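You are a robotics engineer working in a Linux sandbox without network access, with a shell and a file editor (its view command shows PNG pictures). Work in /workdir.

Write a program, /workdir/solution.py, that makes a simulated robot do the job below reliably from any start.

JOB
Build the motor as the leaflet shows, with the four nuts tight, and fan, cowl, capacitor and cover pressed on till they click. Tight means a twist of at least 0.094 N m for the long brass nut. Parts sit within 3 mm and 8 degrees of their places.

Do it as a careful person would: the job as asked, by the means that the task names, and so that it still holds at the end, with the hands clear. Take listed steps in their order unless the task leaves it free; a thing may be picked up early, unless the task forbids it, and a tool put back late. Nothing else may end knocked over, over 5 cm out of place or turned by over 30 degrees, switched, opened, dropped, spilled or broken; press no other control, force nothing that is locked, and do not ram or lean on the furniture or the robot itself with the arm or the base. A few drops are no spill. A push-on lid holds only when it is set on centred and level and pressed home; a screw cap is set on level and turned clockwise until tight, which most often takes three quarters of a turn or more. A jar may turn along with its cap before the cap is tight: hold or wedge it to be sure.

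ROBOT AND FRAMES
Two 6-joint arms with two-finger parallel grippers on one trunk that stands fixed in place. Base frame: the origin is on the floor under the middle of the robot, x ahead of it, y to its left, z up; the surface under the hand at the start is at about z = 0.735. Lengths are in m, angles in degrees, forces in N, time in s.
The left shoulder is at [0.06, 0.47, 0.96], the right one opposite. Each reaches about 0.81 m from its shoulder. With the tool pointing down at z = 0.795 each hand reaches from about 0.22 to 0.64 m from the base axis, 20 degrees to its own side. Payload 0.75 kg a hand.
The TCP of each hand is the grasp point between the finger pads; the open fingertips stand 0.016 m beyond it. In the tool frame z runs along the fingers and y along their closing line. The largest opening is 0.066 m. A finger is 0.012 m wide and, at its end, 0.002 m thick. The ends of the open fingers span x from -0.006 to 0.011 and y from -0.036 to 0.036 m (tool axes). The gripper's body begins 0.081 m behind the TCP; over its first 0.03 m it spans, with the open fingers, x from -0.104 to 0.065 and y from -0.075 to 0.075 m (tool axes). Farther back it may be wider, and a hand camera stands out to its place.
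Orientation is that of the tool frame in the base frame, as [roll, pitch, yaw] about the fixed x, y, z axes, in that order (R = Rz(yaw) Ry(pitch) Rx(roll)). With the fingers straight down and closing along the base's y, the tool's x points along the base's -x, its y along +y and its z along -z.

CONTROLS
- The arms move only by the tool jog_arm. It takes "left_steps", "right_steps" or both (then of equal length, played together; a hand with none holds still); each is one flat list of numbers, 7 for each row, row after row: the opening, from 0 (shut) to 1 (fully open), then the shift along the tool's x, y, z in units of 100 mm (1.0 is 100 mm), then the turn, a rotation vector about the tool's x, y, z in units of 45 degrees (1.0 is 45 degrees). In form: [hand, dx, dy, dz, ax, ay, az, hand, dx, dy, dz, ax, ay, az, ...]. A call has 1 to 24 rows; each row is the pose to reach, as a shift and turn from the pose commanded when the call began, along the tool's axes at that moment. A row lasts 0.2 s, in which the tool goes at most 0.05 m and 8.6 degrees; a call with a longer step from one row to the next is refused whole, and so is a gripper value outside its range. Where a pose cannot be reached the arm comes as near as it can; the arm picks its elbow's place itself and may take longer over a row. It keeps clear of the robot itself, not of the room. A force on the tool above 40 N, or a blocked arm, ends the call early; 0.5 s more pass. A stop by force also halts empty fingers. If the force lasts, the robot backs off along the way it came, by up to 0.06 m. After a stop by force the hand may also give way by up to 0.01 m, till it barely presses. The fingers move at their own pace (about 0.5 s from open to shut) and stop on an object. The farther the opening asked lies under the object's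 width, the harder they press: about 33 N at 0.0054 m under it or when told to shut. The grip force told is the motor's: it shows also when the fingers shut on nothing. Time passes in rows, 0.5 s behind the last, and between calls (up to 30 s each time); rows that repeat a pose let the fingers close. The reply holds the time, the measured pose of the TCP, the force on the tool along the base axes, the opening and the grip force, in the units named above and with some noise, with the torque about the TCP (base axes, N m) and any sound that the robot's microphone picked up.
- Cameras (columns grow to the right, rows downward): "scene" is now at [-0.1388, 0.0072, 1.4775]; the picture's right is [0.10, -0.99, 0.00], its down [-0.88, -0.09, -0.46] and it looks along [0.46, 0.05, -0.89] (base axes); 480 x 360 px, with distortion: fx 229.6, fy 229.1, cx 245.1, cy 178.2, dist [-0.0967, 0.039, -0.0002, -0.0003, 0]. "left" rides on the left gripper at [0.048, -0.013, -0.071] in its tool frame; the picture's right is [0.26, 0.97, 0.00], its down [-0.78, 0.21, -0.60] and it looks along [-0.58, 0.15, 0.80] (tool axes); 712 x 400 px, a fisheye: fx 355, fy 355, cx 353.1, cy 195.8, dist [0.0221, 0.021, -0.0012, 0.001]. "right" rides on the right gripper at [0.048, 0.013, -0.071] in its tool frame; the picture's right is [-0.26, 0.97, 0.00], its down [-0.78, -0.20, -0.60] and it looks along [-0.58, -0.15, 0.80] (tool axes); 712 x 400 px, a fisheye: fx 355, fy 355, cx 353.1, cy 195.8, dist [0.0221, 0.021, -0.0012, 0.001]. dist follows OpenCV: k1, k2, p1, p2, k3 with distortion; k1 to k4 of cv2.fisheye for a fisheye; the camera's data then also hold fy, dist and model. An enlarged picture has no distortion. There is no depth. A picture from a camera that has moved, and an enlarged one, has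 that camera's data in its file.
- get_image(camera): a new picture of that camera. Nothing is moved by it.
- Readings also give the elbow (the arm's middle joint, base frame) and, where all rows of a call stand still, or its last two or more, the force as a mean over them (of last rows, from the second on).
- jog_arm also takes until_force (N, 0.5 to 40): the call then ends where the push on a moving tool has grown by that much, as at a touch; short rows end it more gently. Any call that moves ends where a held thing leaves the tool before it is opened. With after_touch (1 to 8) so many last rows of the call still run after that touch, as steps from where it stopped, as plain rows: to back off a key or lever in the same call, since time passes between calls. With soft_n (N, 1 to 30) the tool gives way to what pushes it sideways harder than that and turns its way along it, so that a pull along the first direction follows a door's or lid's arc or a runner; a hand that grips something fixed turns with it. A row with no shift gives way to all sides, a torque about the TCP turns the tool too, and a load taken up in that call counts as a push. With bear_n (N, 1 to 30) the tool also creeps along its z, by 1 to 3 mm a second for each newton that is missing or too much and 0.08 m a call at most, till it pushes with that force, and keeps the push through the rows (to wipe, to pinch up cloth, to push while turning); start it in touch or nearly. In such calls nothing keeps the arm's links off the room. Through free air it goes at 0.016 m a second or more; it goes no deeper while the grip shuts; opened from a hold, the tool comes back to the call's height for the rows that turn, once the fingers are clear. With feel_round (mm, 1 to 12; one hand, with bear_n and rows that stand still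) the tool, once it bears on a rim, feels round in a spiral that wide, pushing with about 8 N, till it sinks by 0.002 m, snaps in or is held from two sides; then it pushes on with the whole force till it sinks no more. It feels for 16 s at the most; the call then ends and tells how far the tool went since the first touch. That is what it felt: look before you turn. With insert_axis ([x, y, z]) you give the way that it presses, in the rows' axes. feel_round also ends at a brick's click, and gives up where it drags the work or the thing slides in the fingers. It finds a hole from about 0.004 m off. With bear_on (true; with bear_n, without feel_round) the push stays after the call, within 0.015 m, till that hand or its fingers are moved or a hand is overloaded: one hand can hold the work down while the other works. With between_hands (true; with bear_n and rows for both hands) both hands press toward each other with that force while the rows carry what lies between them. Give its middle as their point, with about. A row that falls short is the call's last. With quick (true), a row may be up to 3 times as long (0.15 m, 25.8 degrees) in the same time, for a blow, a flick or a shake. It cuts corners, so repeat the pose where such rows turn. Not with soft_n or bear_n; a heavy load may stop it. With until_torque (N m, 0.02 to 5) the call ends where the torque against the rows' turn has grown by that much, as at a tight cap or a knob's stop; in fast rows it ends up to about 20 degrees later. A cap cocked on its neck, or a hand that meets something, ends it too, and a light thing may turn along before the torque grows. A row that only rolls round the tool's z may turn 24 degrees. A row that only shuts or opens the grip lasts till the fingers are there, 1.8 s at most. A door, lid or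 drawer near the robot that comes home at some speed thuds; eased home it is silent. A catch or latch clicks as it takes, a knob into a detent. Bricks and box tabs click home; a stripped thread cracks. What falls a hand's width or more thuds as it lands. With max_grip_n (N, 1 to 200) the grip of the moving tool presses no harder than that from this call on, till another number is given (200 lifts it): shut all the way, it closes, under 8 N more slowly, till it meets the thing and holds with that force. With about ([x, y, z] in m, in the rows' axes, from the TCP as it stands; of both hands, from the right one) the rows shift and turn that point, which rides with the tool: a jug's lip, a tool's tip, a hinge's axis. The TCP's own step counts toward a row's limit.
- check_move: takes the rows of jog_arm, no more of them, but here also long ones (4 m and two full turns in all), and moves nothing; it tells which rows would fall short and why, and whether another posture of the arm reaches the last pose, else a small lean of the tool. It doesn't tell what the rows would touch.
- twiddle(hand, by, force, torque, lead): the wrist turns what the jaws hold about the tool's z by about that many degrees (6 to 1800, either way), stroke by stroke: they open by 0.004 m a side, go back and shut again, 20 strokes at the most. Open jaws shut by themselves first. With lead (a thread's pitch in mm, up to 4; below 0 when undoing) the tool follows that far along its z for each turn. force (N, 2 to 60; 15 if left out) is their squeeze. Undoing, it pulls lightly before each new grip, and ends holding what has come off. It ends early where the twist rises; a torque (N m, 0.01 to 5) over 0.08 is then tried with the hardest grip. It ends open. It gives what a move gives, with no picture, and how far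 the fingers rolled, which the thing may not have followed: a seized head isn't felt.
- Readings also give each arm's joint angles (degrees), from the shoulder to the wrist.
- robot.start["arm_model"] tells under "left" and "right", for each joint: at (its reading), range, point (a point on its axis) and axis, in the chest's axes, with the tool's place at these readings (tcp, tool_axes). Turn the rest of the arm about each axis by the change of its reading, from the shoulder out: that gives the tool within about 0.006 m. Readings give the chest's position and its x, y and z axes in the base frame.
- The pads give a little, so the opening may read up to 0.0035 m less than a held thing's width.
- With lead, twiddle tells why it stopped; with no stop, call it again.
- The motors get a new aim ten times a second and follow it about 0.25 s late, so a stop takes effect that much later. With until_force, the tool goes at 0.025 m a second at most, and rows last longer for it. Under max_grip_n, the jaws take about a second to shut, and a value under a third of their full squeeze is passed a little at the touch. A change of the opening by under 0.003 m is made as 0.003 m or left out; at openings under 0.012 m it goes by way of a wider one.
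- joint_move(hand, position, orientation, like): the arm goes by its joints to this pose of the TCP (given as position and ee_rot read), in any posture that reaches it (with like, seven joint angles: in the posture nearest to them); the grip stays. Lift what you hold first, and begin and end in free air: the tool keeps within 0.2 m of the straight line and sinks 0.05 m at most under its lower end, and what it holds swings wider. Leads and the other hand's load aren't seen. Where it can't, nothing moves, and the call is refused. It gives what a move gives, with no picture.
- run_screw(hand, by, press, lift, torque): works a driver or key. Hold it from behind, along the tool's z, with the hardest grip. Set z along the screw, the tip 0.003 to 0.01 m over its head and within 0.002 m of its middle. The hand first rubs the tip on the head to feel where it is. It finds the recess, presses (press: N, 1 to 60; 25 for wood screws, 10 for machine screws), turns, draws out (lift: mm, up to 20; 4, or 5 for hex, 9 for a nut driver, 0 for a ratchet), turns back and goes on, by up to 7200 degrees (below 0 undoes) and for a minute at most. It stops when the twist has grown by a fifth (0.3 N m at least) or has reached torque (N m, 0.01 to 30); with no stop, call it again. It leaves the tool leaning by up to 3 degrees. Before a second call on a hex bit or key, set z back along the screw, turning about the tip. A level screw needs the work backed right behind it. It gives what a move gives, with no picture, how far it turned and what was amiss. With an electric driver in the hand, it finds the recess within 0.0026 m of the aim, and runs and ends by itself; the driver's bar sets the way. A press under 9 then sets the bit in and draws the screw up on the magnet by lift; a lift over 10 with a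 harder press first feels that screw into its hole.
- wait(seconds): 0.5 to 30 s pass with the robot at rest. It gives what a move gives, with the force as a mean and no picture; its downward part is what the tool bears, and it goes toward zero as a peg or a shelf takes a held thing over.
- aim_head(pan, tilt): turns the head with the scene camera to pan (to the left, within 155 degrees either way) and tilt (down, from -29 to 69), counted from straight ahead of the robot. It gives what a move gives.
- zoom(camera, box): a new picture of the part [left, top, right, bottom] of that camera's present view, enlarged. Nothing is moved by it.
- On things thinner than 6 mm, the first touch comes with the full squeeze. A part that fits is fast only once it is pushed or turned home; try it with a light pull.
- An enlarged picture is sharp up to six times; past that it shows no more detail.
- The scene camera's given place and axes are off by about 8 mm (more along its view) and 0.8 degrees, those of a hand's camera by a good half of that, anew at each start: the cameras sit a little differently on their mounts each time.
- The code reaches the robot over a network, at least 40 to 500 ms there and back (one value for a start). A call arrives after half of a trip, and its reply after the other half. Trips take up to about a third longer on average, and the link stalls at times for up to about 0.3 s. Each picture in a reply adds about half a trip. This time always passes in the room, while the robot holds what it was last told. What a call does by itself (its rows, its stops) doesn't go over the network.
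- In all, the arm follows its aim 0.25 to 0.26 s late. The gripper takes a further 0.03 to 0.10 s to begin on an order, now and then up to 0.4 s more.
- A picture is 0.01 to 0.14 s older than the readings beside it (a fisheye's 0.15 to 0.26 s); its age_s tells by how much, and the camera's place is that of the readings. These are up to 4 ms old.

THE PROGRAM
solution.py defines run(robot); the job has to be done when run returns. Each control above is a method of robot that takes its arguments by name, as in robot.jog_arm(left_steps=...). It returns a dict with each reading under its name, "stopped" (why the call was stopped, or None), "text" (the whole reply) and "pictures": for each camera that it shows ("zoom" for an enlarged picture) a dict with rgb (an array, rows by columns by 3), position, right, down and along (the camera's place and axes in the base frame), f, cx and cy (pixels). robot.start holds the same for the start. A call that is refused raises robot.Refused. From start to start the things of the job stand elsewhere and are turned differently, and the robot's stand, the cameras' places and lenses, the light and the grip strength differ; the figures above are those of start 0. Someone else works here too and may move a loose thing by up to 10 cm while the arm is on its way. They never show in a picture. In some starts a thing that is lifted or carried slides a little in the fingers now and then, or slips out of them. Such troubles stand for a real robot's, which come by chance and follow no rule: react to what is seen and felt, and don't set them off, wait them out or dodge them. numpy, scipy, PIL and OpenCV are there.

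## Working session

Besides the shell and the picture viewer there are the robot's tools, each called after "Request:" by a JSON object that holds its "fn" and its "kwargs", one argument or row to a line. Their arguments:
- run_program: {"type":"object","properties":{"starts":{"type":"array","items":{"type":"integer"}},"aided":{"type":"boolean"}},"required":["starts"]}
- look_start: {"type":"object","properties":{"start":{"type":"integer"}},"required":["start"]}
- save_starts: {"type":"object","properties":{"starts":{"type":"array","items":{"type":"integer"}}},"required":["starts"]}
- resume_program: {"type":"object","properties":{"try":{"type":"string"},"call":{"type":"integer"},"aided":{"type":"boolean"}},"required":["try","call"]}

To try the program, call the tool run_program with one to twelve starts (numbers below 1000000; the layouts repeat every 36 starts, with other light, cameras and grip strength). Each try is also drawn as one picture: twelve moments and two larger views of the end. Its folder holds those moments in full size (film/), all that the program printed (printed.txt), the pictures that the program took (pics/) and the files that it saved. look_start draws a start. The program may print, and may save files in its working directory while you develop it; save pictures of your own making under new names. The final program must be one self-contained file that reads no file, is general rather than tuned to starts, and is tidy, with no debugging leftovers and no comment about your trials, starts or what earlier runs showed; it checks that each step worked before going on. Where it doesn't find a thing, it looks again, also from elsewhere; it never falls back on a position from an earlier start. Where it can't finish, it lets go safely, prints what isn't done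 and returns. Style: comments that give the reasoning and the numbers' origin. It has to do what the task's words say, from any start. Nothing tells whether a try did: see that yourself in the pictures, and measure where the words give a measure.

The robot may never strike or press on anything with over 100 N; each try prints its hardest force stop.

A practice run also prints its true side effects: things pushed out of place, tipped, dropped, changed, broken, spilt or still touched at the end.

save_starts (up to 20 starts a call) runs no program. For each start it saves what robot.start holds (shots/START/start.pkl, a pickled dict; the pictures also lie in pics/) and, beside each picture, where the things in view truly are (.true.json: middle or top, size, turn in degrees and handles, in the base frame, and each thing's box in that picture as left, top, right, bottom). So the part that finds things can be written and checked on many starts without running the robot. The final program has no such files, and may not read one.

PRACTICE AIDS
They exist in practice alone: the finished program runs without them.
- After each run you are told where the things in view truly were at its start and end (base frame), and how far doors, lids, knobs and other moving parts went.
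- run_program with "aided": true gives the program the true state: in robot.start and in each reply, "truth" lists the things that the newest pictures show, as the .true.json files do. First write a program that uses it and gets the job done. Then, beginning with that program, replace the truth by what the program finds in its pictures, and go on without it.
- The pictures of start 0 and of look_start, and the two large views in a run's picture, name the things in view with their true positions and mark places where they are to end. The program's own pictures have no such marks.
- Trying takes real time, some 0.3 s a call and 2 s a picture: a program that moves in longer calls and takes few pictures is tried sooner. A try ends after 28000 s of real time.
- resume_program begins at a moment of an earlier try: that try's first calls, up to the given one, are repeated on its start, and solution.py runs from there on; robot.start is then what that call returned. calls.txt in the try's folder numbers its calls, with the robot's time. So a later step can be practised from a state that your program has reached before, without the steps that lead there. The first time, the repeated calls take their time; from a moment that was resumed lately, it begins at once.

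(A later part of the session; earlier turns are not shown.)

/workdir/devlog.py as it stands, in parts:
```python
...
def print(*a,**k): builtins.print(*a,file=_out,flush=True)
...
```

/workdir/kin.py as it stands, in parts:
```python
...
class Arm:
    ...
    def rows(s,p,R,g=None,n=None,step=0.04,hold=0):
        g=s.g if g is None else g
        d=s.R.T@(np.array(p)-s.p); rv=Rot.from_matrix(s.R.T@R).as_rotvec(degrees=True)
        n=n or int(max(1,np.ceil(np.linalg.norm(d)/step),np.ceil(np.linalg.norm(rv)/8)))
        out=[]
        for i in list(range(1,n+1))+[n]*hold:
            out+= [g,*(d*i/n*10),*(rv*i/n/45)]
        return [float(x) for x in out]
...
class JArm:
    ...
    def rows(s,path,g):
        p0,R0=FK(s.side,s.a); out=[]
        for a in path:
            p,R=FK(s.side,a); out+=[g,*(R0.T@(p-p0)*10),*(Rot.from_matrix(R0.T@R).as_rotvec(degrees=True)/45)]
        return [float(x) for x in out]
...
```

```bash
cd /workdir; python3 - <<'E'
import re,glob,numpy as np
np.set_printoptions(precision=2,suppress=True,linewidth=200)
for s in (7,14,16,0):
    print('start',s); cur=None; rows={}
    for l in open(f'runs/016_start{s}/out.txt'):
        m=re.match(r'(\d+) (\w+)',l)
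        if m: cur=m.group(1)+' '+m.group(2); rows[cur]=[]
        m=re.match(r'\s+align (\S+) \[(.*)\]',l)
        if m and cur: rows[cur].append([float(m.group(1))]+[float(x) for x in m.group(2).split()])
    for k,r in rows.items():
        if r: r=np.array(r); print('  %-12s'%k,' | '.join('%.2f %4.1f %4.1f %4.1f'%tuple(x) for x in np.vstack([r[:2],r[-2:]])))
E
```

```text
start 7
  0 wave       0.72 -0.3  0.2 -0.3 | 0.80  0.0  0.3  0.1 | 0.61  0.1  0.2  0.1 | 0.80  0.1  0.1  0.2
  1 bearing    0.71  0.1  0.3 -0.3 | 0.77 -0.2 -0.0 -0.2 | 0.79  0.1  0.3  0.3 | 0.86  0.3 -0.1  0.3
  2 stator     0.91 -0.2  0.2  0.0 | 0.81  0.1  0.2  0.4 | 0.95 -0.2  0.3  0.1 | 0.88  0.1  0.4  0.4
  3 rotor      1.00 -0.1  0.3 -0.2 | 0.52 -0.2  0.5 -0.0 | 0.93  0.0  0.2 -0.1 | 0.68 -0.3  1.0 -0.4
  4 bearing    0.64  0.5  0.1  0.2 | 0.77  0.1  0.1 -0.2 | 0.89  0.8 -0.6 -0.1 | 0.82  0.4 -0.1 -0.2
  5 top        0.76 -0.1 -0.3  0.4 | 0.77  0.1 -0.1 -0.1 | 0.73  0.2 -0.2  0.3 | 0.78  0.3 -0.5  0.1
  6 washer     0.73  0.3 -0.2 -0.2 | 0.72  0.5  0.4  0.5 | 0.84 -0.2 -0.1  0.6 | 0.70  0.5  0.0  0.2
  14 slinger   0.78  0.3 -0.0  0.3 | 0.69  0.5 -0.0  0.2 | 0.65  0.8 -0.3  0.1 | 0.59  0.6 -0.8  0.2
  16 cowl      0.57  0.2  0.1 -0.2 | 0.59  0.6  0.3  0.5 | 0.74  0.3 -0.1  0.2 | 0.75  0.6 -0.3  0.5
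start 14
  0 wave       0.70 -0.1  0.0  0.2 | 0.74  0.1 -0.4  0.1 | 0.67 -0.0  0.0  0.5 | 0.79  0.2 -0.3  0.2
  1 bearing    0.81 -0.1  0.2  0.2 | 0.86 -0.1  0.1  0.3 | 0.77 -0.1 -0.1  0.4 | 0.88 -0.0  0.3  0.4
  2 stator     0.85  0.0  0.2 -0.0 | 0.73 -0.0  0.2  0.2 | 0.85  0.1 -0.3  0.2 | 0.88 -0.2 -0.2  0.1
  3 rotor      0.82 -0.2  0.2  0.1 | 0.69 -0.4 -0.1  0.4 | 0.79 -0.1 -0.0 -0.1 | 0.75 -0.7  0.7  0.2
  4 bearing    0.61 -0.3  0.0 -0.1 | 0.85 -0.4 -0.0  0.4 | 0.87  0.5 -0.2 -0.0 | 0.94 -0.4  0.0  0.2
  5 top        0.00  0.0  0.0  0.0 | 0.77 -0.4  0.3 -0.2 | 0.67  0.2 -0.2  0.4 | 0.87 -0.1  0.1 -0.1
  6 washer     0.60 -0.2  0.2 -0.3 | 0.61 -0.1  0.4  0.9 | 0.67  0.1 -0.4  0.8 | 0.62  0.2 -0.1  0.3
  10 nut       0.70 -0.2  0.4  0.2 | 0.91 -0.4  0.4  0.3 | 0.24  1.1 -0.1  0.5 | 0.17  0.7 -0.0  0.0
  14 slinger   0.18  0.3 -0.2 -0.3 | 0.17  0.4  0.3  0.1 | 0.17 -0.2  0.4  0.3 | 0.19  0.1 -0.3  0.3
  15 fan       0.22  0.6 -0.0  0.3 | 0.16 -0.1 -0.2 -0.1 | 0.27  0.0 -0.2  0.6 | 0.26 -0.1 -0.1 -0.1
start 16
  0 wave       0.75 -0.3  0.5 -0.2 | 0.78 -0.1  0.1  0.2 | 0.69  0.1  0.3  0.3 | 0.76  0.2  0.1  0.4
  1 bearing    0.75 -0.3  0.4  0.1 | 0.81  0.1  0.1  0.3 | 0.77  0.1 -0.2  0.6 | 0.78 -0.0 -0.4  0.1
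  2 stator     0.98 -0.2 -0.5  0.0 | 0.81 -0.1 -0.2  0.4 | 0.91 -0.1 -0.5 -0.0 | 0.87  0.1 -0.1  0.3
  3 rotor      0.93 -0.2  0.3  0.3 | 0.70  0.4 -0.2  0.0 | 0.84  0.2  0.2  0.4 | 0.65 -0.2 -0.6  0.2
  4 bearing    0.65  0.1 -1.1  0.6 | 0.73  0.7 -0.9 -0.2 | 0.77  0.6 -0.6  0.6 | 0.76  0.6 -0.5 -0.5
  5 top        0.65  0.4 -0.8  0.1 | 0.57  1.1 -0.5  0.1 | 0.54  0.2  0.0  0.1 | 0.55 -0.2 -0.6  0.4
  8 washer     0.46  0.2 -0.9  0.7 | 0.67  1.1 -0.4  0.8 | 0.58 -0.1 -0.6  0.2 | 0.76  0.7  0.0  1.1
  12 nut       0.52 -0.5 -0.6 -0.2 | 0.55 -0.3 -0.8  0.6 | 0.41  0.1 -0.1  0.0 | 0.27  0.1 -0.1  0.3
  14 slinger   0.19 -0.4  0.4  0.7 | 0.37  0.5 -0.7  0.0 | 0.23  0.3 -0.4  0.2 | 0.39  0.7 -0.6  0.2
  15 fan       0.35  0.4 -0.4  0.0 | 0.27  0.3 -0.1 -0.7 | 0.33  0.2 -0.0  0.4 | 0.38  0.2  0.2 -0.6
start 0
  17 capacitor 0.78 -0.1  0.1 -0.2 | 0.94  0.1 -0.1  0.4 | 0.78  0.1  0.0 -0.1 | 0.80 -0.1 -0.1  0.1
  18 cover     0.65  0.2  0.2  0.1 | 0.69  0.4  0.3 -0.1 | 0.84 -0.1  0.2  0.3 | 0.69  0.7  0.4 -0.0
  0 wave       0.66 -0.0  0.2  0.1 | 0.76 -0.4  0.1  0.2 | 0.67  0.3  0.1  0.2 | 0.76 -0.4  0.1  0.1
  1 bearing    0.77  0.0  0.2 -0.1 | 0.85  0.0 -0.1  0.4 | 0.77  0.2 -0.1  0.2 | 0.81 -0.3  0.2  0.4
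  2 stator     0.80 -0.3  0.1 -0.1 | 0.68 -0.5 -0.3  0.0 | 0.66 -0.2  0.1  0.2 | 0.74 -0.5 -0.3  0.4
  3 rotor      0.74 -0.4  0.1 -0.2 | 0.73 -0.2 -0.1  0.3 | 0.77 -0.1 -0.1 -0.0 | 0.73 -0.4 -0.0  0.3
  4 bearing    0.61 -0.6  0.3 -0.0 | 0.73 -0.4  0.6  0.3 | 0.73 -0.4  0.1 -0.1 | 0.64 -0.7  0.5 -0.1
```

```bash
cd /workdir && ls && wc -l src/*.py && cat src/m1_geom.py src/m2_vision.py
```

```text
an1.py
an10.py
an11.py
an2.py
an3.py
an4.py
an5.py
an6.py
an7.py
an8.py
an9.py
ba0.py
ba1.py
base1.py
build.py
ci.py
dev.py
devlog.py
ed.py
ef.py
exp1.py
exp10.py
exp2.py
exp3.py
exp4.py
exp5.py
exp6.py
exp7.py
exp8.py
exp9.py
fing.py
kerr.py
kfit.py
kfit2.py
kin.py
lib0.py
mont.py
parts1.py
pics
plant.py
plant2.py
pr.sh
prof.py
runs
sagfit.py
setup0.py
shots
showv.py
solution.py
src
src_v1
st2.py
start0
stiff.py
surv.py
tmp
  126 src/m1_geom.py
  291 src/m2_vision.py
  164 src/m3_shapes.py
  281 src/m4_arm.py
  310 src/m5_plan.py
   41 src/m6_bench.py
  208 src/m7_handle.py
 1421 total
import itertools

import cv2
import numpy as np
from scipy.spatial.transform import Rotation

MM = 0.001
DEG = np.pi / 180
UP = np.array([0.0, 0.0, 1.0])


# ---------------------------------------------------------------- poses

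def rot_x(a):
    c, s = np.cos(a), np.sin(a)
    return np.array([[1, 0, 0], [0, c, -s], [0, s, c]])


def rot_y(a):
    c, s = np.cos(a), np.sin(a)
    return np.array([[c, 0, s], [0, 1, 0], [-s, 0, c]])


def rot_z(a):
    c, s = np.cos(a), np.sin(a)
    return np.array([[c, -s, 0], [s, c, 0], [0, 0, 1]])


def rot(vector):
    return cv2.Rodrigues(np.asarray(vector, float))[0]


def rot_vector(R):
    return Rotation.from_matrix(R).as_rotvec()


def unit(v):
    v = np.asarray(v, float)
    return v / np.maximum(np.linalg.norm(v, axis=-1, keepdims=True), 1e-12)


def wrap(angle, period=2 * np.pi):
    return (angle + period / 2) % period - period / 2


def pose(p=(0, 0, 0), R=None):
    T = np.eye(4)
    T[:3, 3] = p
    if R is not None:
        T[:3, :3] = R
    return T


def inverse(T):
    return pose(-T[:3, :3].T @ T[:3, 3], T[:3, :3].T)


def apply(T, points):
    return np.asarray(points, float) @ T[:3, :3].T + T[:3, 3]


def shifted(T, by):
    return pose(T[:3, 3] + by, T[:3, :3])


def nudged(T, step):
    """T shifted by step[:3] and turned about its own origin by step[3:], both in the outer axes."""
    return pose(T[:3, 3] + step[:3], rot(step[3:]) @ T[:3, :3])


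def difference(A, B):
    """The step that nudges B into A."""
    return np.r_[A[:3, 3] - B[:3, 3], rot_vector(A[:3, :3] @ B[:3, :3].T)]


def blend(A, B, share):
    return nudged(A, share * difference(B, A))


def tilt_of(T):
    return np.arccos(np.clip(T[2, 2], -1, 1))


def yaw_of(T):
    return np.arctan2(T[1, 0] - T[0, 1], T[0, 0] + T[1, 1])


def tool_axes(heading, lean, over=False):
    """The tool leaning from straight down toward `heading`, its closing line level.

    With `over` it is rolled by half a turn, so that the hand camera looks from above.
    """
    return rot_z(heading) @ rot_y(np.pi - lean) @ rot_z(np.pi * over)


# ---------------------------------------------------------------- the arm's kinematics
# Lengths as robot.start["arm_model"] gives them. The upper arm has a sideways offset, hence CRANK.

UPPER_ARM, FOREARM, WRIST_TO_TCP, CRANK = 0.30585, 0.300, 0.1997, 11.227 * DEG
SHOULDER = {"left": np.array([0.06, 0.47, 0.96]), "right": np.array([0.06, -0.47, 0.96])}


def forward(side, q):
    upper, fore = q[1] + CRANK, q[1] + q[2]
    wrist = SHOULDER[side] + rot_z(q[0]) @ [UPPER_ARM * np.sin(upper) + FOREARM * np.sin(fore), 0,
                                            UPPER_ARM * np.cos(upper) + FOREARM * np.cos(fore)]
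    R = rot_z(q[0]) @ rot_y(fore) @ rot_z(q[3]) @ rot_y(q[4]) @ rot_z(q[5])
    return pose(wrist + WRIST_TO_TCP * R[:, 2], R)


def joints_for(side, T):
    """The elbow-up joint angles for a tool pose, or None where the arm is too short."""
    w = T[:3, 3] - WRIST_TO_TCP * T[:3, 2] - SHOULDER[side]
    c = (w @ w - UPPER_ARM ** 2 - FOREARM ** 2) / (2 * UPPER_ARM * FOREARM)
    if abs(c) >= 1:
        return None
    bend, waist = np.arccos(c), np.arctan2(w[1], w[0])
    upper = np.arctan2(np.hypot(w[0], w[1]), w[2]) - np.arctan2(FOREARM * np.sin(bend), UPPER_ARM + FOREARM * c)
    M = (rot_z(waist) @ rot_y(upper + bend)).T @ T[:3, :3]
    return np.array([waist, upper - CRANK, bend + CRANK, np.arctan2(M[1, 2], M[0, 2]),
                     np.arccos(np.clip(M[2, 2], -1, 1)), np.arctan2(M[2, 1], -M[2, 0])])


def jacobian(side, q):
    T = forward(side, q)
    return np.column_stack([difference(forward(side, q + d), T) / 1e-5 for d in 1e-5 * np.eye(6)])
# ---------------------------------------------------------------- models of solid things

class Shape:
    """A rigid thing: the edges that a camera sees on it, and the solids that hide edges and block hands.

    All sizes are given in mm. An edge with a radius is a rounded one or a cylinder's wall: it shows
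    where the line of sight grazes it.
    """

    def __init__(self):
        self.edges = np.zeros((0, 7))  # point, tangent, signed radius
        self.tubes, self.hulls = [], []

    def edge(self, points, tangents, radius):
        for r in (radius, -radius) if radius else (0,):
            self.edges = np.vstack([self.edges, np.c_[points * MM, unit(tangents), np.full(len(points), r * MM)]])
        return self

    def line(self, a, b, count=10, radius=0):
        a, b = np.array(a, float), np.array(b, float)
        share = (np.arange(count)[:, None] + 0.75) / (count + 0.5)
        return self.edge(a + share * (b - a), np.tile(b - a, (count, 1)), radius)

    def loop(self, corners, count=10, radius=0):
        for a, b in zip(corners, np.roll(corners, 1, axis=0)):
            self.line(a, b, count, radius)
        return self

    def ring(self, r, z, at=(0, 0), count=40, radius=0):
        a = (np.arange(count) + 0.3) * 2 * np.pi / count
        points = np.c_[at[0] + r * np.cos(a), at[1] + r * np.sin(a), np.full(count, z)]
        return self.edge(points, np.c_[-np.sin(a), np.cos(a), 0 * a], radius)

    def wall(self, r, low, high, at=(0, 0), count=10):
        return self.line((*at, low), (*at, high), count, r)

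    def tube(self, inner, outer, low, high, at=(0, 0)):
        self.tubes.append(np.array([*at, inner, outer, low, high]) * MM)
        return self

    def prism(self, outline, low, high):
        """A convex solid on a counter-clockwise outline."""
        outline = np.array(outline, float)[:, :2] * MM
        along = np.roll(outline, -1, axis=0) - outline
        normal = unit(np.c_[along[:, 1], -along[:, 0]])
        self.hulls.append(np.vstack([np.c_[normal, 0 * normal[:, 0], (normal * outline).sum(1)],
                                     [0, 0, 1, high * MM], [0, 0, -1, -low * MM]]))
        return self

    def rounded_block(self, hx, hy, low, high, radius, at=(0, 0), count=16):
        for z in (low + radius, high - radius):
            self.loop(rectangle(hx - radius, hy - radius, z, at), count, radius)
        self.prism(rectangle(hx - radius, hy - radius, 0, at), low, high)
        return self.prism(rectangle(hx, hy, 0, at), low + radius, high - radius)

    def add(self, other, T):
        """Take in another shape that stands upright at T."""
        R, p = T[:3, :3], T[:3, 3]
        self.edges = np.vstack([self.edges, np.c_[apply(T, other.edges[:, :3]), other.edges[:, 3:6] @ R.T, other.edges[:, 6]]])
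        self.tubes += [np.r_[apply(T, [*tube[:2], 0])[:2], tube[2:4], tube[4:] + p[2]] for tube in other.tubes]
        self.hulls += [np.c_[hull[:, :3] @ R.T, hull[:, 3] + hull[:, :3] @ R.T @ p] for hull in other.hulls]
        return self

    def outline(self, eye):
        """The edges' points and tangents as seen from `eye`, both in the shape's own frame."""
        P, T, r = self.edges[:, :3], self.edges[:, 3:6], self.edges[:, 6:]
        out = eye - P
        out -= (out * T).sum(1, keepdims=True) * T
        far = np.maximum(np.linalg.norm(out, axis=1, keepdims=True), np.abs(r) + 1e-6)
        out /= far
        return P + r * r / far * out + r * np.sqrt(1 - (r / far) ** 2) * np.cross(T, out), T

    def hides(self, P, eye, skin):
        """Which points lie behind the solids, each made thinner by `skin`."""
        D = eye - P
        D = np.where(np.abs(D) < 1e-9, 1e-9, D)
        flat = D[:, 0] ** 2 + D[:, 1] ** 2
        hidden = np.zeros(len(P), bool)
        for x, y, inner, outer, low, high in self.tubes:
            ox, oy = P[:, 0] - x, P[:, 1] - y
            mid = -(ox * D[:, 0] + oy * D[:, 1]) / flat
            miss = (ox * ox + oy * oy) / flat - mid * mid
            half = np.sqrt(np.maximum((outer - skin) ** 2 / flat - miss, 0))
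            t0, t1 = (low + skin - P[:, 2]) / D[:, 2], (high - skin - P[:, 2]) / D[:, 2]
            enter = np.maximum(np.maximum(mid - half, np.minimum(t0, t1)), 0)
            leave = np.minimum(np.minimum(mid + half, np.maximum(t0, t1)), 1)
            bore = np.sqrt(np.maximum((inner + skin) ** 2 / flat - miss, 0)) * (inner > 0)
            hidden |= (enter < leave) & ~((mid - bore <= enter) & (leave <= mid + bore))
        for hull in self.hulls:
            speed = D @ hull[:, :3].T
            t = (hull[:, 3] - skin - P @ hull[:, :3].T) / np.where(np.abs(speed) < 1e-12, 1e-12, speed)
            enter = np.where(speed < 0, t, 0).max(1, initial=0)
            hidden |= enter < np.where(speed >= 0, t, 1).min(1, initial=1)
        return hidden

    def distance(self, P, beyond=np.inf):
        """How far points lie outside the solids (a lower bound near the corners of prisms), up to `beyond`."""
        gap = np.full(len(P), beyond)
        if not len(P):
            return gap
        least, most = P.min(0), P.max(0)
        for x, y, inner, outer, low, high in self.tubes:
            if (least < np.array([x + outer, y + outer, high]) + beyond).all() and (most > np.array([x - outer, y - outer, low]) - beyond).all():
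                r = np.hypot(P[:, 0] - x, P[:, 1] - y)
                dr = np.maximum(r - outer, inner - r) if inner else r - outer
                dz = np.maximum(low - P[:, 2], P[:, 2] - high)
                gap = np.minimum(gap, np.where((dr > 0) & (dz > 0), np.hypot(dr, dz), np.maximum(dr, dz)))
        for hull in self.hulls:
            if (np.minimum(hull[:, :3] * least, hull[:, :3] * most).sum(1) - hull[:, 3]).max() < beyond:
                gap = np.minimum(gap, (hull[:, :3] @ P.T - hull[:, 3:]).max(0))
        return gap


def rectangle(hx, hy, z, at=(0, 0)):
    return [(at[0] + sx * hx, at[1] + sy * hy, z) for sx, sy in ((1, 1), (-1, 1), (-1, -1), (1, -1))]


# ---------------------------------------------------------------- pictures

class View:
    """A picture with its lens, the camera's pose as best known, and what is known to block the sight."""

    def __init__(self, picture, camera=None, blockers=()):
        self.rgb = picture["rgb"]
        self.focal = np.array([picture["f"], picture.get("fy", picture["f"])])
        self.centre = np.array([picture["cx"], picture["cy"]])
        self.model, self.dist = picture.get("model"), picture.get("dist")
        self.given = pose(picture["position"], Rotation.from_matrix(
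            np.array([picture["right"], picture["down"], picture["along"]]).T).as_matrix())
        self.camera = self.given if camera is None else camera
        self.blockers = list(blockers)
        # The square root evens out the grain between dark and bright parts.
        self.tone = np.sqrt(self.rgb.astype(np.float32) + 4)
        self._smooth = {}

    def smooth(self, sigma):
        if sigma not in self._smooth:
            self._smooth[sigma] = cv2.GaussianBlur(self.tone, (0, 0), sigma)
        return self._smooth[sigma]

    def project(self, points):
        X = apply(inverse(self.camera), np.atleast_2d(points))
        if self.model == "fisheye":
            r = np.maximum(np.hypot(X[:, 0], X[:, 1]), 1e-12)
            angle = np.arctan2(r, X[:, 2])
            xy = X[:, :2] * (angle * np.polyval([*self.dist[::-1], 1], angle ** 2) / r)[:, None]
        else:
            xy = X[:, :2] / np.maximum(X[:, 2:], 1e-4)
            if self.model:  # the head camera's tangential terms are under a tenth of a pixel
                xy = xy * np.polyval([self.dist[1], self.dist[0], 1], (xy ** 2).sum(1))[:, None]
        return xy * self.focal + self.centre

    def rays(self, pixels):
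        xy = (np.atleast_2d(pixels) - self.centre) / self.focal
        seen = np.maximum(np.linalg.norm(xy, axis=1), 1e-12)
        r = seen
        if self.model:
            terms = [*self.dist[::-1], 1] if self.model == "fisheye" else [self.dist[1], self.dist[0], 1]
            for _ in range(8):
                r = seen / np.polyval(terms, r * r)
        angle = r if self.model == "fisheye" else np.arctan(r)
        return np.c_[xy * (np.sin(angle) / seen)[:, None], np.cos(angle)] @ self.camera[:3, :3].T

    def on_level(self, pixels, z):
        eye, rays = self.camera[:3, 3], self.rays(pixels)
        return eye + rays * ((z - eye[2]) / np.minimum(rays[:, 2], -1e-3))[:, None]

    def pixels_per_metre(self, point):
        X = apply(inverse(self.camera), point)
        return self.focal[0] / (np.linalg.norm(X) if self.model == "fisheye" else max(X[2], 0.02))

    def contains(self, pixels, margin=3):
        height, width = self.rgb.shape[:2]
        return ((pixels >= margin) & (pixels <= [width - 1 - margin, height - 1 - margin])).all(-1)

    def blocked(self, points, skin=-1.0 * MM):
        hidden = np.zeros(len(points), bool)
        for shape, T in self.blockers:
            back = inverse(T)
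            hidden |= shape.hides(apply(back, points), apply(back, self.camera[:3, 3]), skin)
        return hidden

    def outline(self, shape, T):
        """The visible edge points of a shape at T: in space, in the picture, and the normals there."""
        eye = apply(inverse(T), self.camera[:3, 3])
        P, tangent = shape.outline(eye)
        seen = ~shape.hides(P, eye, 0.1 * MM)
        P, tangent = apply(T, P[seen]), tangent[seen] @ T[:3, :3].T
        uv = self.project(P)
        seen = self.contains(uv) & ~self.blocked(P)
        P, uv = P[seen], uv[seen]
        along = unit(self.project(P + 1e-4 * tangent[seen]) - uv)
        return P, uv, np.c_[along[:, 1], -along[:, 0]]

    def edges_near(self, uv, normal, reach):
        """For each point, the offset along its normal (pixels) and the strength of the likeliest edge."""
        steps = np.arange(-reach - 1.5, reach + 1.6, 0.5)
        across = np.c_[-normal[:, 1], normal[:, 0]]
        profile = sum(sample(self.smooth(0.9), (uv + k * across)[:, None] + steps[:, None] * normal[:, None])
                      for k in (-1.5, 0, 1.5)) / 3
        slope, steps = np.linalg.norm(profile[:, 2:] - profile[:, :-2], axis=2), steps[1:-1]
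        middle = slope[:, 1:-1]
        merit = np.where((middle >= slope[:, :-2]) & (middle > slope[:, 2:]),
                         np.sqrt(middle) * np.exp(-(steps[1:-1] / reach) ** 2), 0)
        i, j = np.arange(len(uv)), merit.argmax(1) + 1
        a, b, c = slope[i, j - 1], slope[i, j], slope[i, j + 1]
        offset = steps[j] + 0.25 * np.clip((a - c) / np.minimum(a - 2 * b + c, -1e-6), -1, 1)
        return offset, b * (merit.max(1) > 0)

    def edge_fit(self, uv, normal, sigma):
        """0 to 1 for each point: is there an edge that runs the expected way?"""
        key = ("slopes", sigma)
        if key not in self._smooth:
            gx, gy = (cv2.Sobel(self.smooth(sigma), cv2.CV_32F, k, 1 - k, scale=sigma / 8) for k in (1, 0))
            xx, xy, yy = (gx * gx).sum(2), (gx * gy).sum(2), (gy * gy).sum(2)
            # Doubled angle, as light-to-dark and dark-to-light count alike; 0.2 is a faint but real edge.
            self._smooth[key] = np.dstack([xx - yy, 2 * xy]) / (xx + yy + 0.2 ** 2)[..., None]
        doubled = np.stack([normal[..., 0] ** 2 - normal[..., 1] ** 2, 2 * normal[..., 0] * normal[..., 1]], -1)
        agree = (sample(self._smooth[key], uv, cv2.BORDER_CONSTANT) * doubled).sum(-1)
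        return np.maximum(agree, 0) ** 2


def sample(image, pixels, border=cv2.BORDER_REPLICATE):
    """Bilinear samples at an array of pixel positions of two or three dimensions."""
    grid = np.asarray(pixels, np.float32)
    out = cv2.remap(image, grid if grid.ndim == 3 else grid[None], None, cv2.INTER_LINEAR, borderMode=border)
    return out if grid.ndim == 3 else out[0]


# ---------------------------------------------------------------- fitting models to pictures

def seek(view, shape, guesses, radius, grain, level=True):
    """Slide each guessed pose over the picture, `radius` metres at most; return the best pose and its score.

    The pose found keeps its height if `level`, else its distance from the camera.
    """
    best = (guesses[0], 0.0)
    for T in guesses:
        P, uv, normal = view.outline(shape, T)
        if len(P) < 12:
            continue
        keep = slice(None, None, 1 + len(P) // 250)
        middle = P.mean(0)
        scale = view.pixels_per_metre(middle)
        step = float(np.clip(round(grain * scale), 1, 6))
        ticks = np.arange(-int(radius * scale / step), int(radius * scale / step) + 1) * step
        shifts = np.array([s for s in itertools.product(ticks, ticks) if np.hypot(*s) <= radius * scale])
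        scores = np.concatenate([view.edge_fit(uv[keep] + part[:, None], normal[keep], step).mean(1)
                                 for part in np.array_split(shifts, 1 + len(shifts) // 4000)])
        if scores.max() > best[1]:
            pixel, eye = view.project(middle) + shifts[scores.argmax()], view.camera[:3, 3]
            there = (view.on_level(pixel, middle[2]) if level
                     else eye + view.rays(pixel) * np.linalg.norm(middle - eye))[0]
            best = (shifted(T, there - middle), scores.max())
    return best


def fit(items, T, spread, reaches, prior=None):
    """Refine a pose on the edges of (view, shape) pairs.

    `spread` gives the standard deviations of shift and turn about `prior` (or T); `reaches` how far
    (metres) edges are sought in each round. Returns the pose and the share of edge points that agree.
    """
    prior = T if prior is None else prior
    stiff = np.diag(1 / np.square(spread))
    agree = 0.0
    for reach in reaches:
        rows, misses, trust, slack = [], [], [], []
        for view, shape in items:
            P, uv, normal = view.outline(shape, T)
            if len(P) < 6:
                continue
            scale = view.pixels_per_metre(P.mean(0))
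            offset, strength = view.edges_near(uv, normal, max(reach * scale, 2.0))
            pull = np.column_stack([((view.project(P + d) - uv) * normal).sum(1) / 1e-4 for d in 1e-4 * np.eye(3)])
            rows.append(np.c_[pull, np.cross(P - T[:3, 3], pull)] / scale)
            misses.append(offset / scale)
            trust.append(np.clip((strength - 0.1) / 0.4, 0, 1))
            slack.append(np.full(len(P), max(reach / 3, 0.6 / scale)))
        if not rows:
            return T, 0.0
        J, miss, trust, slack = (np.concatenate(x) for x in (rows, misses, trust, slack))
        step = np.zeros(6)
        for _ in range(4):
            weight = trust / (1 + ((miss - J @ step) / slack) ** 2) ** 2
            # Neighbouring points share the model's errors: all together count as 40 points good to 0.15 mm.
            weight = weight * min(1, 40 / max(weight.sum(), 1e-9)) / np.maximum(0.15 * MM, slack / 3) ** 2
            step = np.linalg.solve(J.T * weight @ J + stiff, J.T @ (weight * miss) - stiff @ difference(T, prior))
        T = nudged(T, step)
        agree = np.mean((np.abs(miss - J @ step) < 1.5 * slack) & (trust > 0.2))
    return T, agree
```

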